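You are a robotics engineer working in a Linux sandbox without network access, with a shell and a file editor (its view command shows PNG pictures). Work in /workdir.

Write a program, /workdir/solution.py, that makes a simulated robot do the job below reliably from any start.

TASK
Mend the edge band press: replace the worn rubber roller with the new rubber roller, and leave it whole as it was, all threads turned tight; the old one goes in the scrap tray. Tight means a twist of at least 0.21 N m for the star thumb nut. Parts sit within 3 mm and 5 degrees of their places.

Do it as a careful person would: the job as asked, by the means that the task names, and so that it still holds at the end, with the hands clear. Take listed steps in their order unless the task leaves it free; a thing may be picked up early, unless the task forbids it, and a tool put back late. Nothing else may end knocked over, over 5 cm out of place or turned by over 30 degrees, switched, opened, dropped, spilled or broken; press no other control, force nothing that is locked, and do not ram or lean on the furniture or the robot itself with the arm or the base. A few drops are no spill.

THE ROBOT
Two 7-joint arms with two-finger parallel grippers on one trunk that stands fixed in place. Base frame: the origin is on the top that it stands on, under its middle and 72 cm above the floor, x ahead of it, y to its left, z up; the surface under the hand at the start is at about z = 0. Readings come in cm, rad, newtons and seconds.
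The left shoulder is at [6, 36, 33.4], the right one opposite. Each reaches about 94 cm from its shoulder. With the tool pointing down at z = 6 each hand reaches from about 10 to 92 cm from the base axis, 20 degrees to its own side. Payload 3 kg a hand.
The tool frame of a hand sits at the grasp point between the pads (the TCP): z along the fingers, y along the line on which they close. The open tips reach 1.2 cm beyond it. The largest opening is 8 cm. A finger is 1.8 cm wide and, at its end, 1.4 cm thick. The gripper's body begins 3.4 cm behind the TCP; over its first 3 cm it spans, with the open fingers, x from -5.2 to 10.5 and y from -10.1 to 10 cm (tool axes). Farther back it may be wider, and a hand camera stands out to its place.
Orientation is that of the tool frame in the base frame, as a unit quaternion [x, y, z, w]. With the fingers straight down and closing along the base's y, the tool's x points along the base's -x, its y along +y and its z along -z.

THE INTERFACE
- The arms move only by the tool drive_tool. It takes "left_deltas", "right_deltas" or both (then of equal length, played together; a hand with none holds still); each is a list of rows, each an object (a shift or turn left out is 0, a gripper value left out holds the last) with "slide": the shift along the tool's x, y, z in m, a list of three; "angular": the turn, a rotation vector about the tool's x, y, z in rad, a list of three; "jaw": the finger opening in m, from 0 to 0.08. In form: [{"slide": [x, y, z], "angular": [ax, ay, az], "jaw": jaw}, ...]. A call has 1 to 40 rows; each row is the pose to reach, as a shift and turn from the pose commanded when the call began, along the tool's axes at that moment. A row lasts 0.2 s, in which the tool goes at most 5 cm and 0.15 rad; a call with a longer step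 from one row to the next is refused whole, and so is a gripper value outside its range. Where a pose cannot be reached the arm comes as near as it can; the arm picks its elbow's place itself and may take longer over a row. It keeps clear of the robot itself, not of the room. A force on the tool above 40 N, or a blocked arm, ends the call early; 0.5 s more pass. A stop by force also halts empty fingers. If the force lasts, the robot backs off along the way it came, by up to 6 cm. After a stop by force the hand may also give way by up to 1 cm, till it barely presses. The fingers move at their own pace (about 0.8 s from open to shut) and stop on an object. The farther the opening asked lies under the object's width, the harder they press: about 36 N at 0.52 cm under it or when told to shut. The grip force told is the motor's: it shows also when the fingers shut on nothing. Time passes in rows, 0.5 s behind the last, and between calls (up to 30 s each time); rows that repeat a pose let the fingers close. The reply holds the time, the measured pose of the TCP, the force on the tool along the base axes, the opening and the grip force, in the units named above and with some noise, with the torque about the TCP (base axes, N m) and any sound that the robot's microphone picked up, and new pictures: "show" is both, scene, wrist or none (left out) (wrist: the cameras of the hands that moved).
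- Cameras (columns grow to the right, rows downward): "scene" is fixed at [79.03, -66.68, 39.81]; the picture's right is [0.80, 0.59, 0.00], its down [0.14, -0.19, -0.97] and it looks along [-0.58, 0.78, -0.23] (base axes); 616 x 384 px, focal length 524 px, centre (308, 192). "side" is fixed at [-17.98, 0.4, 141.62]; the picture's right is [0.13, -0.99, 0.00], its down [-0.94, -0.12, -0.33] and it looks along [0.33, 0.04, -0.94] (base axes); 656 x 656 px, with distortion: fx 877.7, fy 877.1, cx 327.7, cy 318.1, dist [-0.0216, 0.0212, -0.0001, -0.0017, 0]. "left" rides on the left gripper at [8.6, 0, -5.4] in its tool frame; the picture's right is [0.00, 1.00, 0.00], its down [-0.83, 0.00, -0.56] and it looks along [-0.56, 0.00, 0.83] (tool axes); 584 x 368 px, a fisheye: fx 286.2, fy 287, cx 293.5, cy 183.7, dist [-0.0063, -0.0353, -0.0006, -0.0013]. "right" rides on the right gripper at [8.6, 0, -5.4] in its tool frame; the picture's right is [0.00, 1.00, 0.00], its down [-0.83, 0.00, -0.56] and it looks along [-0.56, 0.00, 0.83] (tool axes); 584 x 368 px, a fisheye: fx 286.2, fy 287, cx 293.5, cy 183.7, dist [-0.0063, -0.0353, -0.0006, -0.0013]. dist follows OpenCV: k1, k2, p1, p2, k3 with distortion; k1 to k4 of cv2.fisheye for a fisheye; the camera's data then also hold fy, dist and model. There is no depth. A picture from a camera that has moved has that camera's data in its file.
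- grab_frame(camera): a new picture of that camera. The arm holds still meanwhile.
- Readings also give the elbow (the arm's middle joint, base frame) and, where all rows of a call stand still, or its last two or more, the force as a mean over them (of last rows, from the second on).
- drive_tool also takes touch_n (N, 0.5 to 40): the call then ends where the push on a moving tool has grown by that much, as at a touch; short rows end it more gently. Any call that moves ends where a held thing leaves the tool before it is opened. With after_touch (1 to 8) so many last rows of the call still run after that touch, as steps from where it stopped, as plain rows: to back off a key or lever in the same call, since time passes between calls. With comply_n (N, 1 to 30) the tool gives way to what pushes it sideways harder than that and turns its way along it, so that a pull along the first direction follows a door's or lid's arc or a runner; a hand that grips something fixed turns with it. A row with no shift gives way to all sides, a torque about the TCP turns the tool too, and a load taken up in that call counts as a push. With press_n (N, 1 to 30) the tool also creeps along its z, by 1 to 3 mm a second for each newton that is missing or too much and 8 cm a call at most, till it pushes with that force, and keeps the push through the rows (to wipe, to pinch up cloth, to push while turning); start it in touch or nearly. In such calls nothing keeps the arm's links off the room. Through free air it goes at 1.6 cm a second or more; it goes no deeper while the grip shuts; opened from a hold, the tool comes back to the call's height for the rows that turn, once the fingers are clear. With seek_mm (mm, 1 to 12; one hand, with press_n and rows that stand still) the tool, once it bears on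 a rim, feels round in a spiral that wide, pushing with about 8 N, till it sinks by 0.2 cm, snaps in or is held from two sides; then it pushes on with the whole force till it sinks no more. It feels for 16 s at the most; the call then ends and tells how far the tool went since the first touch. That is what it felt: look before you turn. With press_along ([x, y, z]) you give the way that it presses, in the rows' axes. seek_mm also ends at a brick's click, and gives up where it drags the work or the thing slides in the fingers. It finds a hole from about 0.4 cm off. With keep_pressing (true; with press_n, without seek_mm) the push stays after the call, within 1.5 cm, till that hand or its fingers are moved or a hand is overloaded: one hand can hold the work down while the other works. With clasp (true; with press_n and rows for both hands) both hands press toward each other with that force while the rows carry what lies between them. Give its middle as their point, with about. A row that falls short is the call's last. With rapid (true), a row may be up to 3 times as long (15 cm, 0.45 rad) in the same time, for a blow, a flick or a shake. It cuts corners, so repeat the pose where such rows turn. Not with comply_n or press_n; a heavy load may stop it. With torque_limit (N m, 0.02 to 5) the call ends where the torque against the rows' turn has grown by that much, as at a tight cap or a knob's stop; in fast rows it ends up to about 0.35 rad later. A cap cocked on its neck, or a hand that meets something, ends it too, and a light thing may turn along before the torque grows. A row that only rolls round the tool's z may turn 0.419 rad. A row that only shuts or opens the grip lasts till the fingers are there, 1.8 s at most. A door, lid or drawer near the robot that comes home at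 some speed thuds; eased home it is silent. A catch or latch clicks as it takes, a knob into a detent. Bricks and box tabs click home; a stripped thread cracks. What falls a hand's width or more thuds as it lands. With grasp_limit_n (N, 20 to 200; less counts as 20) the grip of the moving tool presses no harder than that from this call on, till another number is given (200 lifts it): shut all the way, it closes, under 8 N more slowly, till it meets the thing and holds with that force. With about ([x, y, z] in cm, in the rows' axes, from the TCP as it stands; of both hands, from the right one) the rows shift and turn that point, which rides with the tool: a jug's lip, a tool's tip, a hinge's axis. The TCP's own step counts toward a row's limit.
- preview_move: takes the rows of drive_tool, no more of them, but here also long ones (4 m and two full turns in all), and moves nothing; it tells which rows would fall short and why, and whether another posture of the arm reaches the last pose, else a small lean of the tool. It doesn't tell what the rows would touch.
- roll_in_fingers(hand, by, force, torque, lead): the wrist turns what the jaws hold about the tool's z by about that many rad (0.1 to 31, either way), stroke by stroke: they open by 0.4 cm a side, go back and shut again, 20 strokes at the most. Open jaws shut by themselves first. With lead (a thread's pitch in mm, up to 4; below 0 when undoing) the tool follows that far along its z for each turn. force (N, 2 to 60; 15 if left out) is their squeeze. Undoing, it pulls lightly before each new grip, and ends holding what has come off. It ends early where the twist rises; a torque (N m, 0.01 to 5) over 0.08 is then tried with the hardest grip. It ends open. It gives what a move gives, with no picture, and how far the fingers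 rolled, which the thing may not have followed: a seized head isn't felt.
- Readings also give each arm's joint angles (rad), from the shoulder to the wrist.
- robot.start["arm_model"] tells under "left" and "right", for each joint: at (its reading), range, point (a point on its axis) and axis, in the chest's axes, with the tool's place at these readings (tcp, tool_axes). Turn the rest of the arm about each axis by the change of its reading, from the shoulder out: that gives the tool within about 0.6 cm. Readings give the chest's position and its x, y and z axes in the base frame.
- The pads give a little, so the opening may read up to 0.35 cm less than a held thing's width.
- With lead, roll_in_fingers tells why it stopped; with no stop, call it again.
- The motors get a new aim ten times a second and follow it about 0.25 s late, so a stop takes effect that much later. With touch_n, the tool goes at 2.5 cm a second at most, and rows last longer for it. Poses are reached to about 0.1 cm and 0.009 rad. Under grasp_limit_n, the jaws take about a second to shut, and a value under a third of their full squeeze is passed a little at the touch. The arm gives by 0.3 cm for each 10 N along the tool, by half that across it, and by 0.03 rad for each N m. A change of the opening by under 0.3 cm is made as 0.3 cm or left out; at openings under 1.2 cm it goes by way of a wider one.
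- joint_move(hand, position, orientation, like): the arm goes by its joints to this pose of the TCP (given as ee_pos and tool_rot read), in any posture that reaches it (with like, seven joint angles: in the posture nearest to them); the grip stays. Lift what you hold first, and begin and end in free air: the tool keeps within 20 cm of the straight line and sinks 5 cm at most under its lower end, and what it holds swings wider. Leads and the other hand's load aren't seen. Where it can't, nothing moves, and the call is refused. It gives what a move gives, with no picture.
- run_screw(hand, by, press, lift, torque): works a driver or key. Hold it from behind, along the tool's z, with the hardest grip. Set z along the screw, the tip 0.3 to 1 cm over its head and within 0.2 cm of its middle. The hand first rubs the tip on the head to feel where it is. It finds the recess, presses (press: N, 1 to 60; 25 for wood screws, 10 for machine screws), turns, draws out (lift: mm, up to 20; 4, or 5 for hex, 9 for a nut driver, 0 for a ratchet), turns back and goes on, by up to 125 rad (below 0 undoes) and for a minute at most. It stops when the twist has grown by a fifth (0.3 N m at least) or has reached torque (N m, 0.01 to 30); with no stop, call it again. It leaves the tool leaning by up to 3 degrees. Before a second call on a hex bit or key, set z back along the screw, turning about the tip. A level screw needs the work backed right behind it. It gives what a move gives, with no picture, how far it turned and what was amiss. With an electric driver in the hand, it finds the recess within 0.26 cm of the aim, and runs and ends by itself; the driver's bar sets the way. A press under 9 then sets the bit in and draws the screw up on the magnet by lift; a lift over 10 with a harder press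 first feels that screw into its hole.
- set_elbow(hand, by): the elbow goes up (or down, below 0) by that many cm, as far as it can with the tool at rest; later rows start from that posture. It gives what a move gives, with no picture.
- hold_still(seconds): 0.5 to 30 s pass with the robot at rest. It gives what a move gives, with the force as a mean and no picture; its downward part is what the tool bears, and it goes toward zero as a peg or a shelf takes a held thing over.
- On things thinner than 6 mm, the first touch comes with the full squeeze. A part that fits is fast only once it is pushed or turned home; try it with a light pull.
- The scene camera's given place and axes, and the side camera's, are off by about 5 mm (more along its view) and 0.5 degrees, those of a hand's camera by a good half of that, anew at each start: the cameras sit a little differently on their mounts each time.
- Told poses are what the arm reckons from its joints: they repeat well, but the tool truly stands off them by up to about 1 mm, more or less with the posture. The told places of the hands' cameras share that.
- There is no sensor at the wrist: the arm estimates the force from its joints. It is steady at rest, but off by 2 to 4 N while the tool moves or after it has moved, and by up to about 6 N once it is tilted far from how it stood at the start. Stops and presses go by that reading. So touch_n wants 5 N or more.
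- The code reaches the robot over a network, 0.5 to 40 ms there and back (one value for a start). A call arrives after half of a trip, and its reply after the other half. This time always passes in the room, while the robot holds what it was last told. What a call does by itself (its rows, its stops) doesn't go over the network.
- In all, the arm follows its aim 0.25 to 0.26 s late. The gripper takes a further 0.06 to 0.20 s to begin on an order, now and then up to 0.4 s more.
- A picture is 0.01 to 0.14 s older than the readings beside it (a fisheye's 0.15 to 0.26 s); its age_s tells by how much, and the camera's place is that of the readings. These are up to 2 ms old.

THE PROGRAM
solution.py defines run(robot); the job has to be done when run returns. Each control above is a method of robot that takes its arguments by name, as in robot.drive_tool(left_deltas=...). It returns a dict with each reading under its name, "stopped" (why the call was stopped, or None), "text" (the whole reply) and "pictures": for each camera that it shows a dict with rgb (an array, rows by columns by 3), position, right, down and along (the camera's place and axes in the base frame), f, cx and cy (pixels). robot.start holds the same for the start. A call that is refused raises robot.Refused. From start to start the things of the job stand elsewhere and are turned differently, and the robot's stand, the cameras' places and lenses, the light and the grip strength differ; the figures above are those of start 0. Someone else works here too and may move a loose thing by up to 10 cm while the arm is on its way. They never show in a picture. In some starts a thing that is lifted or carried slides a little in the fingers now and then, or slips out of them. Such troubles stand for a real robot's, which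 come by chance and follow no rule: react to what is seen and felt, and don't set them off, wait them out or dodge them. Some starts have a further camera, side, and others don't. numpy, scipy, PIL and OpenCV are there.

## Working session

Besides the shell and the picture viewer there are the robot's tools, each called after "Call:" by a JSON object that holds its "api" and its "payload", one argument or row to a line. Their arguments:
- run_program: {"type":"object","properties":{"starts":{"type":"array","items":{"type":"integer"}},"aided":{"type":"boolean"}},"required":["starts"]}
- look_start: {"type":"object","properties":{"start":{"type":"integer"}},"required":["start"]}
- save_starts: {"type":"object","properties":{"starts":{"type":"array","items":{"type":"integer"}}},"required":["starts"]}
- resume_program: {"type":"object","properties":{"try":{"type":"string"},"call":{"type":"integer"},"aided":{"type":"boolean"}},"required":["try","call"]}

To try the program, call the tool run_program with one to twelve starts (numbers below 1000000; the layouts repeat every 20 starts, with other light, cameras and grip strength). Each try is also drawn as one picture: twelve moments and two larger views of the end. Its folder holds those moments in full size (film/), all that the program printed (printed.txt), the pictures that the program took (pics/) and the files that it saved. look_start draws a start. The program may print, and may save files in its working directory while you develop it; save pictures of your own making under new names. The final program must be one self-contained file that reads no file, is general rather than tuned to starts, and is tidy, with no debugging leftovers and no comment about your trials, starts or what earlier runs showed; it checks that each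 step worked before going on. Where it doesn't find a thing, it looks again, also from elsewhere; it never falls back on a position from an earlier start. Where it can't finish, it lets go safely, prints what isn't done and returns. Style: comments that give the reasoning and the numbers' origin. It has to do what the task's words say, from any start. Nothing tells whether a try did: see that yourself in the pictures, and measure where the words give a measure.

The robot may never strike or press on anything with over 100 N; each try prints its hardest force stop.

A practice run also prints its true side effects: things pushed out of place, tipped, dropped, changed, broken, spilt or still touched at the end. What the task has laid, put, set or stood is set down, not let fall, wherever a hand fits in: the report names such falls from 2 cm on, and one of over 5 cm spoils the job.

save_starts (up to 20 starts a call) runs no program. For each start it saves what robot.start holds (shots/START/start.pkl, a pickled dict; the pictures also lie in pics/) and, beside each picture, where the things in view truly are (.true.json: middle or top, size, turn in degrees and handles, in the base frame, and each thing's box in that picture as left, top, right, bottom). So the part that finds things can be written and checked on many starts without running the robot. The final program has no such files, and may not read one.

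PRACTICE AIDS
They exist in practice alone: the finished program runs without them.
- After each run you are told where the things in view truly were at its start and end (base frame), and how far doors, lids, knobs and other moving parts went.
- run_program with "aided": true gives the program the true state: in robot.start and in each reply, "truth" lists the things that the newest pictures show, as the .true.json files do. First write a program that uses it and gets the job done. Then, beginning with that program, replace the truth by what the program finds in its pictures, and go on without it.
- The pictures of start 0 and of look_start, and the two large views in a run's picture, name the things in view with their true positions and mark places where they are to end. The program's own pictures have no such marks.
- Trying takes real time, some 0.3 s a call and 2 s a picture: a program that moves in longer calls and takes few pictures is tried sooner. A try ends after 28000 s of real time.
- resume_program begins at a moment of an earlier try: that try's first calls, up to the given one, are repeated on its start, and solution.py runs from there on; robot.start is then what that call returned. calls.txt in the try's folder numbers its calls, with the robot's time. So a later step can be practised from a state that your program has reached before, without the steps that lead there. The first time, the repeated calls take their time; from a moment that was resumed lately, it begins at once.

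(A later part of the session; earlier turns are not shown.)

```bash
cd /workdir; cat src/a_geometry.py
```

```text
"""Replace the worn rubber roller of the edge band press.

The press is a stack on two studs and three pins: two star nuts, the finger
guard, two spacer sleeves, the yoke, the brass collar and the roller.  The
right hand takes the stack apart, lays the parts on the board, swaps the
roller and builds the stack up again.  The left hand serves the places that lie
too near the right shoulder.  All places come from the hand cameras.

Lengths are in cm and angles in degrees, in the robot's base frame, unless a
comment says otherwise.  The sizes of the press and its board were measured in
the hand cameras' pictures, those of the hand likewise and by touch.
"""
import copy
import functools
import itertools

import cv2
import numpy as np
from scipy.ndimage import map_coordinates
from scipy.optimize import least_squares
from scipy.spatial import ConvexHull
from scipy.spatial.transform import Rotation

UP = np.array([0.0, 0.0, 1.0])
BOARD = 1.8       # top of the wooden board
BASE = 4.2        # top of the press's green base
STUD = 9.8        # the studs stand this far to either side of the middle pin
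FINGERTIP = 1.24  # the fingertips reach this far beyond the TCP


class Stuck(Exception):
    """A step cannot be finished; the text says which and why."""


class Mishap(Exception):
    """Something went otherwise than planned; the step can be tried again."""


class Slip(Mishap):
    """A part has left the fingers; last_seen is the part as it was held."""

    def __init__(self, arm, last_seen):
        super().__init__(f'the {last_seen.name} slipped out of the fingers')
        self.arm, self.last_seen = arm, last_seen


# ---------------------------------------------------------------- geometry

def turn(axis, angle):
    return Rotation.from_euler(axis, angle, degrees=True).as_matrix()


def spin(vector):
    """The rotation matrix of a rotation vector in rad."""
    return Rotation.from_rotvec(vector).as_matrix()


def spin_between(start, end):
    """The rotation vector (rad, in the axes of start) from start to end."""
    return Rotation.from_matrix(start.T @ end).as_rotvec()


def down(yaw, tilt=0.0):
    """Fingers down, the camera looking towards yaw; tilt > 0 raises the camera."""
    return turn('z', yaw) @ np.diag([-1.0, 1.0, -1.0]) @ turn('y', tilt)


def heading(rot):
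    """The yaw of a frame, read from its y axis, which a tilt leaves alone."""
    return np.degrees(np.arctan2(-rot[0, 1], rot[1, 1]))


def wrap(angle):
    return (angle + 180) % 360 - 180


def length(vector):
    return float(np.linalg.norm(vector))


def along_ring(corners, spacing):
    """Points at about this spacing round a closed polygon, none on a corner."""
    points = []
    for a, b in zip(corners, np.roll(corners, -1, axis=0)):
        count = max(1, round(length(b - a) / spacing))
        points.append(a + np.outer((np.arange(count) + 0.5) / count, b - a))
    return np.vstack(points)


def circle(radius, x=0.0, y=0.0, z=0.0):
    angles = np.arange(24) * np.pi / 12
    return np.c_[x + radius * np.cos(angles), y + radius * np.sin(angles), np.full(24, z)]


class Solid:
    """A box (size x, y, z) or a cylinder about its z (size diameter, height)."""

    def __init__(self, size, pos=(0, 0, 0), rot=np.eye(3), colours=()):
        self.round = len(size) == 2
        self.half = np.array([size[0], *size] if self.round else size, float) / 2
        self.pos, self.rot, self.colours = np.array(pos, float), rot, colours

    def at(self, pos, rot=None):
        other = copy.copy(self)
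        other.pos, other.rot = np.array(pos, float), self.rot if rot is None else rot
        return other

    def shown(self):
        """The piece of it that has its colours."""
        return self

    def pieces(self):
        """The convex pieces that make it up."""
        return [self]

    def world(self, points):
        return self.pos + np.asarray(points) @ self.rot.T

    def local(self, points):
        return (np.asarray(points) - self.pos) @ self.rot

    def corners(self):
        if self.round:
            radius, _, z = self.half
            return self.world(np.vstack([circle(radius, z=z), circle(radius, z=-z)]))
        return self.world(self.half * list(itertools.product((-1, 1), repeat=3)))

    def cloud(self):
        """Points through the solid, closer together than a stud with its margin is wide."""
        axes = [np.linspace(-h, h, int(2 * h / 0.9) + 2) for h in self.half]
        points = np.stack(np.meshgrid(*axes), -1).reshape(-1, 3)
        if self.round:
            points = points[np.hypot(*points[:, :2].T) <= self.half[0]]
        return np.vstack([self.world(points), self.corners()])

    def outline(self, eye):
        """Points on the silhouette, counter-clockwise as seen from an eye above."""
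        corners = self.corners()
        rays = corners - eye
        hull = ConvexHull(rays[:, :2] / np.maximum(-rays[:, 2:], 0.1))
        return along_ring(corners[hull.vertices], 0.4)

    def top(self, x, y):
        """The height of the upper face over these places, 0 beside the solid."""
        faces = ConvexHull(self.corners()).equations
        rise = np.where(np.abs(faces[:, 2]) < 1e-6, 1e-6, faces[:, 2])
        z = -(faces[:, 3] + x[..., None] * faces[:, 0] + y[..., None] * faces[:, 1]) / rise
        upper, lower = z[..., rise > 0].min(-1), z[..., rise < 0].max(-1)
        return np.where(upper >= lower, upper, 0)


class Part(Solid):
    """A loose thing.  Its x is the width that the fingers span, its z points up.

    seat is its middle in the frame of the press, and spot the place in that frame near
    which it is laid by.  grip is the height of the TCP over its underside, and marks are
    dark shapes on its top (stripes or holes).  ledges are the heights over its seat at
    which a long part meets the tip or the shoulder of a peg.
    """
    EITHER_WAY_UP = True

    def __init__(self, name, size, colours, seat=None, spot=None, grip=None, marks=(), ledges=()):
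        super().__init__(size, colours=colours)
        self.name, self.seat, self.spot, self.grip, self.marks = name, seat, spot, grip, marks
        self.width, self.ledges = size[0], ledges
        # seated: on its studs or pin.  level: upright on a flat surface.  askew: in any
        # other pose, or known only roughly.  unknown: in the hand, or yet to be found.
        self.state = 'unknown'
        self.seen_from = None  # the yaw of the look that last measured it

    def put(self, pose, state):
        self.pos, self.rot, self.state = pose.pos, pose.rot, state

    def lean(self):
        return np.degrees(np.arccos(np.clip(self.rot[2, 2], -1, 1)))

    def rests(self, yaw):
        """The ways it may lie on a flat surface: its turn and the height of its middle."""
        ways = [(turn('z', yaw), self.half[2])]
        if self.round:
            ways += [(turn('z', a) @ turn('y', 90), self.half[0]) for a in (0, 45, 90, 135)]
        return ways

    def righting(self, axis):
        """The hand's tilt that best stands up a part with this axis in the tool frame.

        Also returns the lean that is left: at the board the hand can tilt only from -35
        (the camera touches) to 50 degrees (the box opposite does).
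        """
        tilt = np.degrees(np.arctan2(axis[0], -axis[2]))
        tilt = 7.5 + (wrap(2 * (tilt - 7.5)) / 2 if self.EITHER_WAY_UP else wrap(tilt - 7.5))
        possible = np.clip(tilt, -35, 50)
        return possible, abs(tilt - possible)

    def holds(self):
        """Poses of the hand that grip the part: (cost, position, turn, room to go higher)."""
        top_grip = self.world([0, 0, self.grip - self.half[2]])
        # The pads must cover 0.38 of its side at the least.
        room = 2 * self.half[2] + FINGERTIP - 0.38 - self.grip
        if not self.round:
            return [(abs(off), top_grip + off * self.rot[:, 1], self.rot @ down(yaw), room)
                    for yaw in (90, -90) for off in (0, -2.5, 2.5)]
        if self.lean() < 12:
            return [(0, top_grip, down(yaw), room) for yaw in range(0, 360, 10)]
        # It lies or leans: close across its axis, tilted so that it can be stood up.
        axis = self.rot[:, 2]
        yaws = [np.degrees(np.arctan2(axis[1], axis[0])) + more for more in (0, 180)]
        if self.lean() > 168:
            yaws = range(0, 360, 20)
        return [(self.righting(axis @ down(yaw, tilt))[1] / 8 + abs(tilt) / 100, self.pos,
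                 down(yaw, tilt), 0.75) for yaw in yaws for tilt in (50, 40, 25, 10, 0, -20, -35)]


class Nut(Part):
    EITHER_WAY_UP = False
    STROKES = 9
    strokes = STROKES  # of the wrist that it takes to get it off

    def shown(self):
        """Only the star is red; the hub under it is black.  The lobes' hull is 3.1 across."""
        return Solid((3.1, 1.1), self.world([0, 0, 0.5]), self.rot, self.colours)

    def rests(self, yaw):
        return [(np.eye(3), self.half[2]), (turn('y', 180), self.half[2])]


class Tray(Part):
    def pieces(self):
        x, y, z = 2 * self.half
        walls = [((0.6, y, z), (side * (x - 0.6) / 2, 0, 0)) for side in (-1, 1)]
        walls += [((x, 0.6, z), (0, side * (y - 0.6) / 2, 0)) for side in (-1, 1)]
        floor = ((x, y, 0.4), (0, 0, 0.2 - z / 2))
        return [Solid(size, self.world(pos), self.rot) for size, pos in (*walls, floor)]

    def contains(self, part):
        return bool(np.all(np.abs(self.local(part.pos)) < self.half + (-1, -1, 0.2)))

    def rests(self, yaw):
        """It is nearly square, so its blob does not tell which way it is turned."""
        return [(turn('z', yaw + more), self.half[2]) for more in (0, 45, 90, 135)]


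def guard_stripes():
    """The guard's six slanted stripes, counter-clockwise."""
    corners = np.array([(-1, -1), (1, -1), (1, 1), (-1, 1)]) * (2.0, 0.483)
    return [np.array([(x, y + (k - 2.5) * 2.25 - 0.3125 * x, 0.25) for x, y in corners])
            for k in range(6)]


def press_fixtures():
    """What stays on the board, in the frame of the press: x ahead, y along the yoke."""
    steel = ('steel', 'black')
    solids = [Solid((35, 86, BOARD), (9, 0, BOARD / 2)),
              Solid((11, 25, BASE), (-0.5, 0, BASE / 2)),
              Solid((3.2, 24.4, 0.1), (-4.2, 0, BASE), colours=('steel', 'red')),  # FEED plate
              Solid((0.8, 6.3), (0, 0, 7.35), colours=steel),                      # middle pin
              Solid((1.0, 2.0), (-3, -19.5, 2.8), colours=('brown',)),             # peg
              Solid((1.5, 12, 2.0), (13, 27, 2.8), colours=('brown',)),            # row of pegs
              Solid((15, 14, 1.2), (1, 28, 2.4), colours=('brown',)),              # two battens
              Solid((33, 90, 0.4), (36.5, 0, 13.1), turn('y', -54))]               # leaflets
    for side in (-1, 1):
        solids += [Solid((4.4, 5.2), (0, 5 * side, 6.8), colours=steel),           # steel roller
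                   Solid((0.8, 1.1), (0, 5 * side, 9.95), colours=steel),          # its pin
                   Solid((1.6, 5.2), (0, STUD * side, 6.8), colours=steel),        # post
                   Solid((0.8, 4.4), (0, STUD * side, 11.6), colours=steel)]       # stud
    return solids


# The robot's own fixed parts: the camera pole with its clamp, and the feet of both arms.
TALL = 70  # too high to be passed over
ROBOT = [Solid((6, TALL), (0, 0, TALL / 2)), Solid((15, 13), (0, 0, 6.5), colours=('steel', 'black')),
         Solid((12, TALL), (6, 36, TALL / 2)), Solid((12, TALL), (6, -36, TALL / 2)),
         Solid((17, 14), (6, 36, 7)), Solid((17, 14), (6, -36, 7))]

# The hand without its fingers, in the tool frame: palm, side box, camera with stalk, wrist.
# It is taken 0.25 lower than it is, for safety.
CAMERA = np.array([8.6, 0, -5.4])
HAND = (0, 0, 0.25) + np.vstack([solid.cloud() for solid in (
    Solid((4.2, 20.2, 7.6), (0, 0, -7.2)), Solid((3.2, 3.6, 6), (-3.6, 0, -7.4)),
    Solid((2.6, 3.0, 2.6), (9.2, 0, -6.5), turn('y', -34)),
    Solid((6, 2, 1), (5, 0, -8.2), turn('y', -20)), Solid((10, 10), (0, 0, -16)))])


@functools.cache
def hand_cloud(opening):
    """The hand with its fingers, which are 1.4 thick at the end and spread above."""
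    fingers = [Solid(size, (0, side * (opening / 2 + out), z)).cloud() for side in (-1, 1)
               for size, out, z in (((1.8, 1.4, 1.8), 0.7, FINGERTIP - 0.9),
                                    ((2.0, 2.4, 2.8), 1.5, -2.0))]
    return np.vstack([HAND, *fingers])


class Terrain:
    """The height of the highest thing over each place, with all things widened by a margin.

    The hand always comes from above, so this tells how low it may go anywhere.
    """
    CELL = 0.2
    ORIGIN = np.array([-10.0, -80.0])
    SHAPE = (450, 850)

    def __init__(self, solids):
        self.heights = {0: np.zeros(self.SHAPE, np.float32)}
        for solid in solids:
            corners = solid.corners()
            (i0, i1), (j0, j1) = self.cells(np.array([corners.min(0), corners.max(0)]))
            i, j = np.mgrid[i0:i1 + 1, j0:j1 + 1]
            top = solid.top(self.ORIGIN[0] + i * self.CELL, self.ORIGIN[1] + j * self.CELL)
            self.heights[0][i, j] = np.maximum(self.heights[0][i, j], top)

    def cells(self, points):
        index = np.rint((points[..., :2] - self.ORIGIN) / self.CELL).astype(int)
        index = np.clip(index, 0, np.array(self.SHAPE) - 1)
        return index[..., 0], index[..., 1]

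    def height(self, points, margin=0):
        if margin not in self.heights:
            size = 2 * round(margin / self.CELL) + 1
            disc = cv2.getStructuringElement(cv2.MORPH_ELLIPSE, (size, size))
            self.heights[margin] = cv2.dilate(self.heights[0], disc)
        return self.heights[margin][self.cells(points)]

    def clearance(self, points, margin=0):
        """How far the points could sink together before one touches."""
        return float((points[:, 2] - self.height(points, margin)).min())
```

```bash
cd /workdir; cat src/b_vision.py
```

```text
# ------------------------------------------------------------------ vision

# Colours as log(R/G), log(B/G) and log(G), each less the wood's, so that the light and
# the camera's colour cast drop out.  Brightness counts little, since shadows change it.
COLOURS = {'wood': [(0, 0, 0), (0.04, -0.04, -0.7)],
           'red': [(0.6, 0.22, -0.4), (1.0, 0.15, -0.9)],
           'orange': [(0.66, -0.55, -0.5)],
           'yellow': [(0.1, -1.25, 0), (0.16, -0.8, -0.6), (-0.1, -0.4, 0.6), (-0.24, 0, 0.7)],
           'green': [(-0.75, 0.05, -0.6)],
           'blue': [(-0.5, 0.7, -0.6)],
           'brown': [(0.3, 0.05, -1.3)],
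           'steel': [(-0.14, 0.24, -0.1), (-0.2, 0.32, 0.6)],
           'black': [(-0.1, 0.22, -1.2), (-0.1, 0.22, -2.0), (0.04, -0.02, -1.8)]}
COLOUR_WEIGHTS = np.array([1, 1, 0.3], np.float32)
FINGER_ROW = 248  # the fingers show below this row of a hand camera's picture


class View:
    """A picture of a hand camera, with the correction of that camera's mount."""

    def __init__(self, picture, mount):
        self.picture = picture
        self.rgb = picture['rgb'].astype(np.float32)
        logs = np.log(cv2.GaussianBlur(self.rgb, (0, 0), 0.7) + 4)
        red, green, blue = cv2.split(logs)
        self.tint = cv2.merge([red - green, blue - green, green])
        self.wood = None  # the wood's tint in this picture
        self.yaw = None   # of the hand
        self.correct(mount)

    def correct(self, mount):
        """mount: the camera's shift (cm) and turn (rad) in its own axes."""
        told = np.array([self.picture[axis] for axis in ('right', 'down', 'along')])
        self.eye = self.picture['position'] + mount[:3] @ told
        self.axes = spin(mount[3:]) @ told

    def bend(self, angle):
        """The fisheye's image radius, in focal lengths, at an angle off its axis."""
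        return angle * np.polyval([*self.picture['dist'][::-1], 1], angle ** 2)

    def project(self, points):
        seen = (np.asarray(points) - self.eye) @ self.axes.T
        radius = np.linalg.norm(seen[..., :2], axis=-1, keepdims=True) + 1e-9
        flat = seen[..., :2] / radius * self.bend(np.arctan2(radius, seen[..., 2:]))
        lens = self.picture
        return flat * (lens['f'], lens['fy']) + (lens['cx'], lens['cy'])

    def rays(self, pixels):
        lens = self.picture
        flat = (np.asarray(pixels) - (lens['cx'], lens['cy'])) / (lens['f'], lens['fy'])
        radius = np.linalg.norm(flat, axis=-1, keepdims=True) + 1e-9
        angles = np.linspace(0, 1.4, 200)
        angle = np.interp(radius, self.bend(angles), angles)
        return np.concatenate([flat / radius * np.sin(angle), np.cos(angle)], -1) @ self.axes

    def on_plane(self, pixels, z):
        rays = self.rays(pixels)
        return self.eye + rays * (self.eye[2] - z) / np.maximum(-rays[..., 2:], 1e-3)

    def inside(self, pixels):
        """Which pixels lie above the fingers and within the fisheye's circle."""
        off_axis = np.hypot(pixels[..., 0] - self.picture['cx'], pixels[..., 1] - self.picture['cy'])
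        return (pixels[..., 1] > 2) & (pixels[..., 1] < FINGER_ROW) & (off_axis < 280)

    def pixels(self):
        return np.dstack(np.mgrid[:self.rgb.shape[0], :self.rgb.shape[1]][::-1])

    def coloured(self, colours):
        """The mask of the pixels that are nearer to these colours than to any other."""
        nearest = {True: np.inf, False: np.inf}
        for name, shades in COLOURS.items():
            for shade in shades:
                away = (((self.tint - np.float32(self.wood + shade)) * COLOUR_WEIGHTS) ** 2).sum(-1)
                nearest[name in colours] = np.minimum(nearest[name in colours], away)
        return nearest[True] < nearest[False]

    def cover(self, rings):
        """The mask of the pixels within these closed rings of points."""
        mask = np.zeros(self.rgb.shape[:2], np.uint8)
        for ring in rings:
            cv2.fillPoly(mask, [np.rint(self.project(ring) * 16).astype(np.int32)], 1, shift=4)
        return mask > 0

    def edges(self, ring, reach):
        """Find a colour step within reach (pixels) across a ring, at each of its points.

        Returns where the steps lie, the ring's outward normals, and the colours on the
        inner and outer side.  A step lies where the two colours are mixed half and half.
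        """
        pixels = self.project(ring)
        tangents = np.roll(pixels, -1, 0) - np.roll(pixels, 1, 0)
        normals = tangents[:, ::-1] * (-1, 1) / np.linalg.norm(tangents, axis=1, keepdims=True)
        offsets = np.linspace(-reach, reach, 21)
        profile = sample(self.rgb, pixels[:, None] + normals[:, None] * offsets[:, None])
        inner, outer = profile[:, :3].mean(1), profile[:, -3:].mean(1)
        step = (inner - outer)[:, None]
        share = ((profile - outer[:, None]) * step).sum(-1) / ((step ** 2).sum(-1) + 1e-6)
        shift = (np.clip(share, 0, 1).sum(1) - 10.5) * reach / 10
        return pixels + normals * shift[:, None], normals, inner, outer


def sample(image, pixels):
    where = [pixels[..., 1], pixels[..., 0]]
    return np.stack([map_coordinates(plane, where, float, order=1, mode='nearest')
                     for plane in cv2.split(image)], -1)


class Blob:
    """A patch of a part's colours in a view.  Pixels in blind tell nothing about the part."""

    def __init__(self, view, patch, blind):
        self.view, self.blind = view, blind
        # The hull closes bores, stripes and the notches of the star.
        hull = cv2.convexHull(cv2.findNonZero(patch.astype(np.uint8)))
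        self.mask = cv2.fillConvexPoly(np.zeros(blind.shape, np.uint8), hull, 1)
        self.points = np.argwhere(self.mask)[:, ::-1]
        self.middle = self.points.mean(0)

    def rim_distance(self):
        """Each pixel's distance from the rim of the patch, below 0 within it."""
        outside, within = (cv2.distanceTransform(m, cv2.DIST_L2, cv2.DIST_MASK_PRECISE)
                           for m in (1 - self.mask, self.mask))
        return np.where(self.mask, 0.5 - within, outside - 0.5)

    def overlap(self, part):
        """Intersection over union of the patch and the part's silhouette."""
        drawn, seen = self.view.cover([part.shown().outline(self.view.eye)]), self.mask > 0
        either = ((drawn | seen) & ~self.blind).sum()
        return (drawn & seen & ~self.blind).sum() / max(either, 0.3 * drawn.sum(), 1)


def nudged(part, change):
    """The part shifted and turned by (x, y, turn about z[, z, turn about x, about y])."""
    x, y, yaw, z, roll, pitch = np.r_[change, np.zeros(6 - len(change))]
    return part.at(part.pos + (x, y, z), spin([roll, pitch, yaw]) @ part.rot)


def fit_outline(part, blobs, freedoms):
    """Move the part till its silhouette lies on the rims of the blobs."""
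    distances = [blob.rim_distance() for blob in blobs]
    for _ in range(4):
        rings = []
        for blob in blobs:
            ring = part.shown().outline(blob.view.eye)
            near_blind = cv2.dilate(blob.blind.astype(np.uint8), np.ones((5, 5)))
            rings.append(part.local(ring[sample(near_blind, blob.view.project(ring))[:, 0] == 0]))

        def misses(change):
            moved = nudged(part, change[1:])
            rims = [sample(distance, blob.view.project(moved.world(ring)))[:, 0] - change[0]
                    for blob, ring, distance in zip(blobs, rings, distances)]
            # change[0] swells the silhouette, as blur does; what is not seen stays as it is.
            return np.concatenate([*rims, 2 * change[:1], 0.5 * change[1:]])

        part = nudged(part, solve(misses, 1 + freedoms)[1:])
    return part


def solve(misses, unknowns):
    """Least squares from zero on, in which misses of over a pixel or so count less."""
    return least_squares(misses, np.zeros(unknowns), loss='soft_l1', f_scale=0.7, x_scale='jac',
                         max_nfev=25).x


def mark_edges(part, view, reach):
    """The edges of the part's dark marks: points in its own frame, their pixels and normals."""
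    found = []
    for mark in part.marks:
        ring = along_ring(mark, 0.3)
        pixels, normals, inner, outer = view.edges(part.world(ring), reach)
        good = view.inside(pixels) & (inner.sum(1) < 0.75 * outer.sum(1))
        found.append((ring[good], pixels[good], normals[good]))
    return [np.vstack(items) for items in zip(*found)]


def edge_misses(part, view, edges):
    points, pixels, normals = edges
    return ((view.project(part.world(points)) - pixels) * normals).sum(1)


def fit_marks(part, view, freedoms=3):
    """Refine the place of a level part by its marks, to a fraction of a pixel."""
    cores = np.vstack([0.9 * along_ring(mark, 0.3) + 0.1 * mark.mean(0) for mark in part.marks])
    steps = np.arange(-1.0, 1.01, 0.1)
    shifts = np.array([(x, y, 0) for x in steps for y in steps])
    light = sample(view.tint[..., 2], view.project(part.world(cores) + shifts[:, None]))
    part = part.at(part.pos + shifts[light.mean((1, 2)).argmin()])
    scale = view.picture['f'] / length(part.pos - view.eye)  # pixels to the cm
    for reach in (0.35, 0.25, 0.15, 0.15):
        edges = mark_edges(part, view, max(3, reach * scale))
        part = nudged(part, solve(
            lambda change: np.r_[edge_misses(nudged(part, change), view, edges), change], freedoms))
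    return part


def calibrate(guard, views):
    """Fit the camera's mount and the guard's place to its stripes, seen from several places.

    The told mount is off by some 3 mm, and the yoke has only 0.7 mm of play.  An error of
    the mount moves with the hand and the guard does not, which tells them apart.
    Returns the mount, the guard, and the median miss in pixels.
    """
    # Each view first finds the stripes by itself, wherever the wrong mount puts them.
    edges = [mark_edges(fit_marks(guard, view, 6), view, 3) for view in views]

    def misses(change):
        for view in views:
            view.correct(change[:6])
        moved = nudged(guard, change[6:])
        return np.concatenate([*(edge_misses(moved, *pair) for pair in zip(views, edges)), change])

    best = solve(misses, 9)
    return best[:6], nudged(guard, best[6:]), float(np.median(np.abs(misses(best))))


def plate_colours(press, view, blur):
    """The colours on and round the FEED plate, which shows whatever is taken off the press."""
    x, y = np.meshgrid(np.arange(-7, -2.5, 0.15), np.arange(-13.5, 13.6, 0.15))
    grid = np.c_[x.ravel(), y.ravel(), np.full(x.size, BASE)]
    hues = cv2.GaussianBlur(view.tint[..., :2], (0, 0), blur)
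    return lambda change: 10 * sample(hues, view.project(nudged(press, change).world(grid))).ravel()


def follow_press(press, view, first_press, first_view):
    """Where the press stands now, given a view of it from where it stood at first."""
    for blur in (5, 1):
        first = plate_colours(first_press, first_view, blur)([])
        now = plate_colours(press, view, blur)
        press = nudged(press, solve(lambda change: now(change) - first, 3))
    return press


def crossing(blobs):
    """Where the sight lines to two blobs pass each other, and how far apart they are there."""
    eyes = [blob.view.eye for blob in blobs]
    rays = [blob.view.rays(blob.middle) for blob in blobs]
    ranges = np.linalg.lstsq(np.c_[rays[0], -rays[1]], eyes[1] - eyes[0], rcond=None)[0]
    a, b = (eye + ray * far for eye, ray, far in zip(eyes, rays, ranges))
    return (a + b) / 2, length(a - b)


def rough_pose(part, blob, z):
    """The part put level on a blob, its middle at height z and its longer side along the blob's."""
    points = blob.view.on_plane(blob.points[::3], z)
    if part.round:
        return part.at(points.mean(0), np.eye(3))
    x, y = np.linalg.eigh(np.cov(points[:, :2].T))[1][:, -1]
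    # Of the two ways round take the one nearer to how it lay before.
    before = heading(part.rot)
    yaw = before + wrap(2 * (np.degrees(np.arctan2(-x, y)) - before)) / 2
    return part.at(points.mean(0), turn('z', yaw))
```

```bash
cd /workdir; cat src/c_arm.py
```

```text
# -------------------------------------------------------------------- arms

class Arm:
    """One arm: its readings, its moves, and the part that it holds."""
    REACH = (30, 77)     # from the shoulder, with the fingers down near the board
    WRIST = (-3.2, 1.5)  # rad; nearer to the last joint's stops the elbow swings aside
    TOUCH = 9            # N; the force reading wanders by up to 6 N on the move

    def __init__(self, robot, side):
        self.robot, self.side, self.reading = robot, side, robot.start
        self.sign = 1 if side == 'right' else -1  # the left arm is the right one's mirror image
        self.shoulder = np.array([6.0, -36.0 * self.sign])
        self.parked = False
        self.mount, self.wood = np.zeros(6), None
        self.opening = 8.0
        self.part = None  # the part that it holds, or held last
        self.load = None  # a copy of the held part, placed in the tool frame

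    def read(self, name):
        return self.reading[f'{self.side}_{name}']

    @property
    def pos(self):
        return np.array(self.read('ee_pos'), float)

    @property
    def rot(self):
        return Rotation.from_quat(self.read('tool_rot')).as_matrix()

    @property
    def wrist(self):
        return self.read('joint angles')[6]

    def carried(self, pos=None, rot=None):
        """The held part as it is now, or as it would be with the hand at this pose."""
        pos, rot = self.pos if pos is None else pos, self.rot if rot is None else rot
        return self.load.at(pos + rot @ self.load.pos, rot @ self.load.rot)

    # -- what the arm can do

    def bearing(self, pos):
        x, y = pos[:2] - self.shoulder
        return np.degrees(np.arctan2(y, x))

    def wrist_at(self, pos, rot):
        """The last joint's angle (rad) at a pose: it makes up the bearing less the yaw."""
        middle = np.degrees(np.mean(self.WRIST))
        return np.radians(middle + wrap(self.sign * (self.bearing(pos) - heading(rot)) - middle))

    def yaw_at(self, pos, wrist):
        return self.bearing(pos) - self.sign * np.degrees(wrist)

    def near(self, pos):
        return self.REACH[0] <= length(pos[:2] - self.shoulder) <= self.REACH[1]

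    def reaches(self, pos, rot):
        return self.near(pos) and self.WRIST[0] < self.wrist_at(pos, rot) < self.WRIST[1] + 0.1

    def swing(self, pos, rot):
        """The change of yaw to a pose, the way round that the last joint allows."""
        # An elbow that has swung aside may have taken the hand beyond the usual range.
        now = self.wrist + np.radians(wrap(np.degrees(self.wrist_at(self.pos, self.rot) - self.wrist)))
        return self.yaw_at(pos, self.wrist_at(pos, rot)) - self.yaw_at(self.pos, now)

    def can_follow(self, poses):
        rows = self.rows(self.thinned(poses, 6, 0.4))
        rows = rows[::-(len(rows) // 40 + 1)][::-1]  # 40 at the most, with the last among them
        return 'short' not in self.robot.preview_move(**{f'{self.side}_deltas': rows})['text']

    # -- moves

    def call(self, control, **arguments):
        """Give an order.  Returns why it was stopped, or an empty text."""
        self.reading = getattr(self.robot, control)(**arguments)
        return self.reading['stopped'] or ''

    def drive(self, rows, **options):
        stop = self.call('drive_tool', **{f'{self.side}_deltas': rows}, **options)
        if self.load and ('left the tool' in stop or not self.grips()):
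            part, self.load = self.carried(), None
            raise Slip(self, part)
        return stop

    def grips(self):
        """Empty fingers close to the opening asked; a part keeps them 0.45 or more above it."""
        return self.read('finger_gap') > self.opening + 0.25

    def thinned(self, poses, step, angle):
        """Poses along a path from here, no farther apart than step (cm) and angle (rad)."""
        path = [(self.pos, self.rot), *poses]
        turns = [spin_between(a[1], b[1]) for a, b in zip(path, path[1:])]
        efforts = [max(length(b[0] - a[0]) / step, length(t) / angle, 1e-6)
                   for a, b, t in zip(path, path[1:], turns)]
        ends = np.cumsum(efforts)
        result = []
        for at in np.linspace(0, ends[-1], int(ends[-1]) + 2)[1:]:
            k = min(np.searchsorted(ends, at), len(ends) - 1)
            share = 1 - (ends[k] - at) / efforts[k]
            (start, rot), (end, _) = path[k], path[k + 1]
            result.append((start + share * (end - start), rot @ spin(share * turns[k])))
        return result

    def rows(self, poses):
        """Rows count from the measured pose, so each call also makes up the last one's miss."""
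        rows, last = [], np.zeros(3)
        for pos, rot in poses:
            vector = spin_between(self.rot, rot)
            # Beyond half a turn, go on the same way round.
            beyond = vector * (1 - 2 * np.pi / max(length(vector), 1e-9))
            last = min(vector, beyond, key=lambda option: length(option - last))
            rows.append({'slide': ((pos - self.pos) @ self.rot / 100).tolist(),
                         'angular': last.tolist()})
        return rows

    def follow(self, poses, step):
        """Go along a path through free air; a row lasts 0.2 s and may turn 0.15 rad."""
        poses = self.thinned(poses, step, 0.13)
        poses.append(poses[-1])
        for first in range(0, len(poses), 40):
            if self.drive(self.rows(poses[first:first + 40])):
                raise Mishap(f'the {self.side} hand was stopped on its way')
        pos, rot = poses[-1]
        if length(pos - self.pos) > 0.8 or length(spin_between(self.rot, rot)) > 0.08:
            raise Mishap(f'the {self.side} hand fell short of its aim')

    def feel(self, pos, rot=None, step=0.3):
        """Go straight to a pose, slowly; True if a touch ended the move."""
        poses = self.thinned([(pos, self.rot if rot is None else rot)], step, 0.05)
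        return any(self.drive(self.rows(poses[first:first + 40]), touch_n=self.TOUCH)
                   for first in range(0, len(poses), 40))

    def feel_to(self, z, expected=None, step=0.3):
        """Go straight up or down to height z; True if something is in the way.

        The force reading now and then feigns a touch, so one that comes unexpected
        counts only if the hand stops at the same height again.
        """
        aim, rot, last = np.r_[self.pos[:2], z], self.rot, np.inf
        while self.feel(aim, rot, step):
            height = self.pos[2]
            if abs(height - last) < 0.15 or (expected is not None and abs(height - expected) < 0.2):
                return True
            last, step = height, min(step, 0.2)
        return False

    def rock_down(self, pos, rot):
        """Sink 3 mm from a pose while sweeping 2 mm to all sides of it.

        That brings each hole of a long part over its peg before the part tilts much:
        with one end caught it turns in the fingers under 2 N, which is too little to feel.
        """
        corners = [(0, 0), (0, 1), (0, -1), (0.6, -1), (0.6, 1), (-0.6, 1), (-0.6, -1),
                   (0, -1), (0, 1), (0, -0.6), (0, 0)]
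        depths = np.linspace(0, 0.3, len(corners))
        path = [(pos + rot @ (0.2 * x, 0.2 * y, depth), rot) for (x, y), depth in zip(corners, depths)]
        self.drive(self.rows(self.thinned(path, 0.08, 0.05)[:40]))

    def seek(self):
        """Let the arm's own spiral search find the peg that the held part rests on."""
        self.drive([{}] * 2, press_n=self.TOUCH, seek_mm=4)

    def set_jaws(self, opening):
        self.opening = min(opening, 8.0)
        self.drive([{'jaw': self.opening / 100}] * 2)

    def let_go(self, opening):
        self.load = None
        self.set_jaws(opening)

    def take_posture(self, pos, rot, joints=None):
        """Go to a pose by the joints; unless told otherwise, with the elbow straight up."""
        if joints is None:
            joints = list(self.read('joint angles'))
            joints[::2] = self.sign * np.radians(self.bearing(pos)), 0, 0, self.wrist_at(pos, rot)
        self.call('joint_move', hand=self.side, position=pos.tolist(),
                  orientation=Rotation.from_matrix(rot).as_quat().tolist(), like=list(joints))

    def unwind(self):
        """Turning nuts swings the elbow aside bit by bit, and a tilt may flip the wrist."""
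        bearing = np.radians(self.bearing(self.pos))
        aside = (self.read('elbow')[:2] - self.shoulder) @ (-np.sin(bearing), np.cos(bearing))
        if abs(aside) > 5 or abs(self.read('joint angles')[4]) > 1:
            self.take_posture(self.pos, self.rot)

    def high_pose(self, bearing):
        return np.r_[self.shoulder, 54] + 50 * turn('z', bearing)[:, 0], down(bearing)

    def park(self, terrain):
        """Make room for the other arm, straight ahead: there are shelves to the right.

        The shoulder is wide along its second axis, so the joints (worked out from the
        arm's model) turn its narrow side to the board.
        """
        if not self.parked:
            if not self.travel(*self.high_pose(0), terrain):
                self.take_posture(np.r_[self.pos[:2], 40], self.rot)
            self.take_posture(*self.high_pose(0), (0.7, -0.21, -0.61, 1.72, -0.12, 1.59, 0.1))
            self.parked = True

    def unpark(self):
        if self.parked:
            self.take_posture(*self.high_pose(45 * self.sign))
            self.parked = False

    def look(self):
        # The picture is up to 0.26 s older than the pose told with it.
        self.call('hold_still', seconds=0.5)
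        picture = self.robot.grab_frame(camera=self.side)['pictures'][self.side]
        return View(picture, self.mount)

    def route(self, pos, rot, terrain, spare, via):
        """A path to a pose, or to the lowest free place over it.

        Seen from above it is straight, or leads through via, where the hand then turns.
        A load goes no higher than it must, so that it comes to no harm should it slip out.
        """
        cloud = hand_cloud(self.load.width if self.load else self.opening)
        margin, gap = (1.2, 0.9 + spare) if self.load else (1.8, 1.5)
        if self.load:
            cloud = np.vstack([cloud, self.load.cloud()])
        swing = self.swing(pos, rot)
        lean = spin_between(self.rot, turn('z', -swing) @ rot)
        # Each corner is a place and the share of the turn that is done there.
        corners = [np.r_[self.pos, 0], np.r_[pos, 1]]
        if via is not None:
            corners[1:1] = np.r_[via, 0], np.r_[via, 1]
        steps = (0.8, 0.8, 0.8, 1 / max(abs(swing) / 5, length(lean) / 0.08, 1))
        points = np.vstack([np.linspace(a, b, int(length((b - a) / steps)) + 2)
                            for a, b in zip(corners, corners[1:])])
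        places = points[:, :3]
        rots = [turn('z', swing * share) @ self.rot @ spin(lean * share) for share in points[:, 3]]
        need = np.array([place[2] + gap - terrain.clearance(place + cloud @ turned.T, margin)
                         for place, turned in zip(places, rots)])
        end = np.r_[pos[:2], max(pos[2], need[-1])]
        need = np.max([need, np.r_[need[1:], need[-1]], np.r_[need[0], need[:-1]]], axis=0)
        kept = [0, -1] if self.load else slice(None)
        need[kept] = np.maximum(need, places[:, 2])[kept]
        # Rise once and sink once, rather than dip between two things.
        places[:, 2] = np.minimum(np.maximum.accumulate(need), np.maximum.accumulate(need[::-1])[::-1])
        return [*zip(places, rots), (end, rot)]

    def travel(self, pos, rot, terrain, spare=0.0):
        """Go to a pose, or as near over it as is free.  False if the arm finds no way."""
        clear_of_robot = np.array([36, np.clip(pos[1], -12, 12), max(pos[2], self.pos[2])])
        for via in (None, self.pos, pos, clear_of_robot):
            path = self.route(pos, rot, terrain, spare, via)
            if max(place[2] for place, _ in path) < TALL and self.can_follow([*path, (pos, rot)]):
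                self.follow(path, 1.5 if self.load else 3.0)
                return True
        return False

    def stroke(self, angle, regrip=None, **options):
        """Turn a nut by angle (rad, clockwise).

        regrip is (opening, advance): first loosen the fingers so far, follow the nut along
        its thread by so much, and turn back to the far end of the wrist's range.
        """
        def roll(start, end, advance):
            count = int(abs(end - start) / 0.41) + 1  # a pure roll may be 0.419 rad a row
            return [{'angular': [0, 0, start + (end - start) * k / count],
                     'slide': [0, 0, advance / 100]} for k in range(1, count + 1)]

        rows, back, advance = [], 0.0, 0.0
        if regrip:
            loose, advance = regrip
            back = self.sign * (self.stroke_start(angle) - self.wrist)
            rows = [{'jaw': loose / 100}, *roll(0, 0, advance), *roll(0, back, advance)]
            rows += [rows[-1], dict(rows[-1], jaw=self.opening / 100)]
        return self.drive(rows + roll(back, back + angle, advance), **options)

    def stroke_start(self, angle):
        return self.WRIST[0] if angle * self.sign > 0 else self.WRIST[1]
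```

```bash
cd /workdir; cat src/d_workplace.py
```

```text
# ------------------------------------------------------ finding the things

class Workplace:
    """The arms, the things on the board, and the ways of finding out where these are."""

    def __init__(self, robot):
        self.right, self.left = Arm(robot, 'right'), Arm(robot, 'left')
        self.press = None       # the frame of the press, once it is found
        self.first_look = None  # the press and a view of it, to measure shifts against

        # The long parts are laid by in front of the press, far enough apart for the
        # fingers; the small ones to the right of them, out of their way.
        aside = (10, -18)
        holes = [circle(0.5, 0, y, 0.4) for y in (-STUD, -5, 0, 5, STUD)]
        self.nuts = [Nut('star nut', (3.2, 2.1), ('red',), (0, y, 13.55), aside, 1.7)
                     for y in (-STUD, STUD)]
        self.guard = Part('finger guard', (5.2, 23.6, 0.5), ('yellow',), (0, 0, 12.25),
                          (20, 0), 1.05, guard_stripes(), (1.8,))
        self.spacers = [Part('spacer sleeve', (2.0, 1.8), ('black',), (0, y, 11.1), aside, 1.4)
                        for y in (-STUD, STUD)]
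        self.yoke = Part('yoke', (2.8, 22.8, 0.8), ('steel', 'black'), (0, 0, 9.8),
                         (13, 0), 1.3, holes, (4.4, 2.6, 1.1))
        self.collar = Part('brass collar', (2.8, 1.2), ('yellow',), (0, 0, 8.8), aside, 1.35)
        self.worn = Part('worn roller', (4.4, 4.0), ('brown', 'black', 'yellow'), (0, 0, 6.2),
                         aside, 3.4)
        self.new = Part('new roller', (4.4, 4.0), ('orange',), (0, 0, 6.2), aside, 3.4)
        self.tray = Tray('scrap tray', (10, 12, 3.5), ('blue',))
        self.stack = [*self.nuts, self.guard, *self.spacers, self.yoke, self.collar, self.worn]
        self.things = [*self.stack, self.new, self.tray]

    # -- what is known

    def seat_of(self, part):
        return part.at(self.press.world(part.seat), self.press.rot)

    def set_press(self, press):
        self.press = press
        for part in self.things:
            if part.state == 'seated':
                part.put(self.seat_of(part), 'seated')

    def solids(self, without=None):
        if self.press is None:
            return list(ROBOT)
        fixtures = [solid.at(self.press.world(solid.pos), self.press.rot @ solid.rot)
                    for solid in press_fixtures()]
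        things = [part for part in self.things if part is not without and part.state != 'unknown']
        if without is self.tray:
            # What lies in the tray goes with it.
            things = [part for part in things if not self.tray.contains(part)]
        return [*ROBOT, *fixtures, *things]

    def terrain(self, without=None):
        return Terrain([piece for solid in self.solids(without) for piece in solid.pieces()])

    # -- getting a view

    def use(self, arm):
        other = self.left if arm is self.right else self.right
        if not other.parked:
            other.park(self.terrain())
        arm.unpark()
        return arm

    def arm_for(self, pos):
        """The right arm if it can work there, since only its camera is calibrated."""
        return self.left if self.left.near(pos) and not self.right.near(pos) else self.right

    def view_from(self, arm, pos, rot):
        """A picture with the hand at this pose, or None if it cannot get there."""
        if not self.use(arm).travel(pos, rot, self.terrain()):
            return None
        if pos[2] > 30:
            arm.unwind()
        view = arm.look()
        view.yaw = heading(rot)
        # The wood's colour is the median over the board (before that is found, over the
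        # bench in front of the robot, most of which the board covers).
        x, y = np.meshgrid(np.arange(-6, 25), np.arange(-35, 36))
        points = np.c_[x.ravel(), y.ravel(), np.full(x.size, BOARD)]
        if self.press is None:
            points += (24, 5, 0)
        else:
            points = self.press.world(points)
            points = points[self.terrain().height(points, 1.8) < BOARD + 0.1]
        pixels = view.project(points)
        pixels = pixels[view.inside(pixels)]
        if len(pixels) > 100 or arm.wood is None:
            arm.wood = np.median(sample(view.tint, pixels), axis=0)
        view.wood = arm.wood
        return view

    def overviews(self):
        """Views from high up with the camera nearly straight down, each from a new place."""
        for x, y in ((9, -10), (2, 0), (16, 2), (8, -24), (9, 12)):
            pos = np.array([24.0 + x, 8 + y, 36]) if self.press is None else self.press.world([x, y, 36])
            view = self.right.near(pos) and self.view_from(self.right, pos, down(0, 25))
            if view:
                yield view

    def close_view(self, part, unlike=None):
        """A near view of the place where the part is thought to be.

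        It comes from a side where nothing hides the part, for a long part broadside, and
        if unlike is a yaw, from well away from that.
        """
        arm, others, everything = self.use(self.arm_for(part.pos)), self.terrain(part), self.terrain()
        rim = part.at(part.pos + 0.3 * UP).corners()
        options = []
        for yaw in np.arange(0, 360, 15) + heading(part.rot) * (not part.round):
            rot = down(yaw)
            # 27 degrees off the vertical puts the part a little above the picture's middle.
            sight = turn('z', yaw) @ turn('y', -27) @ -UP
            for farther in (0, 4, 8, 13):
                eye = part.pos - (16 + 0.4 * part.half.max() + farther) * sight
                pos = eye - rot @ CAMERA
                hand = pos + hand_cloud(arm.opening) @ rot.T
                if arm.reaches(pos, rot) and everything.clearance(hand, 1.8) > 1.5:
                    lines = rim + np.linspace(0.03, 1, 50)[:, None, None] * (eye - rim)
                    hidden = (lines[..., 2] < others.height(lines)).any(0).mean()
                    cost = 8 * hidden + farther / 6 + abs(arm.swing(pos, rot)) / 180
                    if unlike is not None:
                        cost += 6 * (abs(wrap(yaw - unlike)) < 70)
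                    elif not part.round:
                        cost += 4 * abs(np.sin(np.radians(yaw - heading(part.rot))))
                    options.append((cost, pos, rot))
                    break
        options.sort(key=lambda option: option[0])
        return next(filter(None, (self.view_from(arm, pos, rot) for _, pos, rot in options)), None)

    # -- reading a view

    def blobs(self, part, view):
        """The patches of the part's colours that no other thing accounts for, of a fitting size."""
        rings = []
        for solid in self.solids(part):
            if set(solid.colours) & set(part.colours):
                rings.append(solid.shown().outline(view.eye))
            elif solid is self.guard and 'black' in part.colours:
                rings += [solid.world(mark) for mark in solid.marks]
        alike = cv2.dilate(view.cover(rings).astype(np.uint8), np.ones((7, 7))) > 0
        pixels = view.pixels()
        ground = view.on_plane(pixels, BOARD)
        if self.press is None:
            beyond = np.hypot(ground[..., 0] - 25, ground[..., 1] / 2) > 24
        else:
            # The leaflets show the parts too, and the bench is as grey as steel.
            x, y, _ = np.moveaxis(self.press.local(ground), -1, 0)
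            back, side = (-8, 42) if 'steel' in part.colours else (-20, 48)
            beyond = (x > 26) | (x < back) | (np.abs(y) > side)
        unseen = beyond | ~view.inside(pixels)
        blind = alike | unseen
        mask = (view.coloured(part.colours) & ~unseen).astype(np.uint8)
        count, labels = cv2.connectedComponents(cv2.morphologyEx(mask, cv2.MORPH_OPEN, np.ones((3, 3))))
        labels[blind] = 0
        found = []
        for label in np.nonzero(np.bincount(labels.ravel(), minlength=count)[1:] > 40)[0] + 1:
            blob = Blob(view, labels == label, blind)
            drawn = view.cover([rough_pose(part, blob, BOARD + part.half[2]).shown().outline(view.eye)])
            if 0.2 < len(blob.points) / max(drawn.sum(), 1) < 3.5:
                found.append(blob)
        return found

    def nearest_blob(self, part, view):
        if view is None:
            return None
        expected = view.project(part.pos)
        return min(self.blobs(part, view), key=lambda blob: length(blob.middle - expected), default=None)

    def resting_poses(self, part, blob, terrain, upright=False):
        """The part fitted to a blob in each way that it may rest on what lies behind that."""
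        ray = blob.view.eye + np.outer(np.arange(5, 90, 0.1), blob.view.rays(blob.middle))
        poses = []
        for rot, height in part.rests(heading(rough_pose(part, blob, BOARD).rot)):
            if rot[2, 2] > 0.9 or not upright:
                support = terrain.height(ray[np.argmax(ray[:, 2] - height <= terrain.height(ray))])
                pose = part.at(rough_pose(part, blob, support + height).pos, rot)
                poses.append(fit_outline(pose, [blob], 3))
        return poses

    def best_pose(self, part, blobs, terrain):
        """The pose that best explains two blobs seen from different sides, and its overlap."""
        # The left camera is not calibrated, so its two views may disagree by a cm or more.
        agree = 0.5 if self.arm_for(part.pos) is self.right else 1.6
        options = []
        for pose in self.resting_poses(part, blobs[0], terrain):
            other = fit_outline(pose, blobs[1:], 2)
            if length(other.pos - pose.pos) < agree:
                # A part mostly rests flat, so that wins over a free fit that is no better.
                score = (blobs[0].overlap(pose) + blobs[1].overlap(other)) / 2 + 0.04
                options.append((score, pose.at((pose.pos + other.pos) / 2), 'level'))
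        if part.seat is not None:
            middle = crossing(blobs)[0]
            starts = [rough_pose(part, blobs[0], middle[2]).at(middle), self.seat_of(part)]
            if part.round:
                starts += [part.at(middle, turn('z', yaw) @ turn('y', lean))
                           for yaw in range(0, 360, 60) for lean in (50, 90)]
            for start in starts:
                pose = fit_outline(start, blobs, 6)
                options.append((np.mean([blob.overlap(pose) for blob in blobs]), pose, 'askew'))
        return max(options, key=lambda option: option[0], default=(0, part, 'askew'))

    def examine(self, part):
        """Look closely where the part is thought to be.  True if it is there; its pose is then set."""
        terrain = self.terrain(part)
        blob = self.nearest_blob(part, self.close_view(part))
        if blob is None:
            return False
        pose = max(self.resting_poses(part, blob, terrain, upright=True), key=blob.overlap)
        state = 'level'
        # One view will do for a part that stands as the hand left it, or as it was last seen.
        if part.state != 'level' or blob.overlap(pose) < 0.82 or length(pose.pos - part.pos) > 1.2:
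            if length(blob.middle - blob.view.project(part.pos)) > 45:
                part.put(pose, 'askew')
                blob = self.nearest_blob(part, self.close_view(part))
            other = blob and self.close_view(part, unlike=blob.view.yaw)
            pairs = [[blob, second] for second in self.blobs(part, other)] if other else []
            if not pairs:
                return False
            score, pose, state = self.best_pose(part, min(pairs, key=lambda p: crossing(p)[1]), terrain)
            if score < 0.6:
                return False
        if pose.lean() > 90 and part.EITHER_WAY_UP:
            pose = pose.at(pose.pos, pose.rot @ turn('y', 180))
        if pose.lean() > 12:
            state = 'askew'
        if state == 'level' and part.marks:
            pose = fit_marks(pose, blob.view)
        if part.seat is not None and pose.lean() < 8:
            off = pose.pos - self.seat_of(part).pos
            if length(off[:2]) < 0.6 and abs(off[2]) < 1.0:
                pose, state = self.seat_of(part), 'seated'
        part.put(pose, state)
        part.seen_from = blob.view.yaw
        return True

    def glimpses(self, part, view):
        """Likely poses of a part in an overview, the best fitting first."""
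        terrain = self.terrain(part)
        options = [(blob.overlap(pose), pose) for blob in self.blobs(part, view)
                   for pose in [max(self.resting_poses(part, blob, terrain, True), key=blob.overlap)]]
        return [pose for score, pose in sorted(options, key=lambda option: -option[0]) if score > 0.3]

    def locate(self, part):
        """Find a loose thing: first where it should be, then all over the board."""
        if part.state != 'unknown' and self.examine(part):
            return
        part.state = 'unknown'
        for view in self.overviews():
            for pose in self.glimpses(part, view)[:3]:
                part.put(pose, 'askew')
                if self.examine(part):
                    return
                part.state = 'unknown'
        raise Stuck(f'the {part.name} is not to be found')

    def take_stock(self):
        """Check in an overview that the loose things are where they should be."""
        view = next(self.overviews())
        for part in self.things:
            if part.state in ('level', 'askew'):
                drawn = view.cover([part.shown().outline(view.eye)]) & view.inside(view.pixels())
                if not drawn.any() or view.coloured(part.colours)[drawn].mean() < 0.4:
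                    self.locate(part)

    # -- the press

    def find_press(self):
        """Find the press by its yellow guard, and calibrate the right camera on the stripes."""
        for overview in self.overviews():
            # Seen against the board, the raised guard looks larger than it is.
            poses = [(blob, fit_outline(rough_pose(self.guard, blob, self.guard.seat[2]), [blob], 3))
                     for blob in self.blobs(self.guard, overview)]
            poses = [pose for blob, pose in poses if blob.overlap(pose) > 0.7]
            if not poses:
                continue
            guard = poses[0]
            for part in self.stack:
                part.state = 'seated'
            self.set_press(Solid((0, 0), np.r_[guard.pos[:2], 0], guard.rot))
            # Turns of the hand show the mount's shift, moves along the guard its twist,
            # and different heights its lean.
            views = [self.view_from(self.right, self.press.world(pos), self.press.rot @ down(yaw))
                     for pos, yaw in (((3, -7, 25), 0), ((1, 5, 19), 0), ((0, 0, 18.5), 90),
                                      ((0, 5, 19), 180), ((-1, -6, 21), 180))]
            views = list(filter(None, views))
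            mount, guard, miss = calibrate(guard, views)
            if len(views) > 3 and miss < 0.6:
                self.right.mount = mount
                overview.correct(mount)
                self.set_press(Solid((0, 0), np.r_[guard.pos[:2], 0], guard.rot))
                self.first_look = (self.press, self.view_of_press())
                return overview
        raise Stuck('the press is not to be found')

    def view_of_press(self):
        return self.view_from(self.right, self.press.world([0, 0, 19]), self.press.rot @ down(0))

    def check_press(self):
        """The press is not fixed to the board, and the work on it may have shifted it."""
        self.set_press(follow_press(self.press, self.view_of_press(), *self.first_look))

    def survey(self):
        overview = self.find_press()
        for part in (self.tray, self.new):
            poses = self.glimpses(part, overview)
            if poses:
                part.put(poses[0], 'askew')
        for part in (self.tray, self.new):
            if part.state == 'unknown':
                self.locate(part)
```

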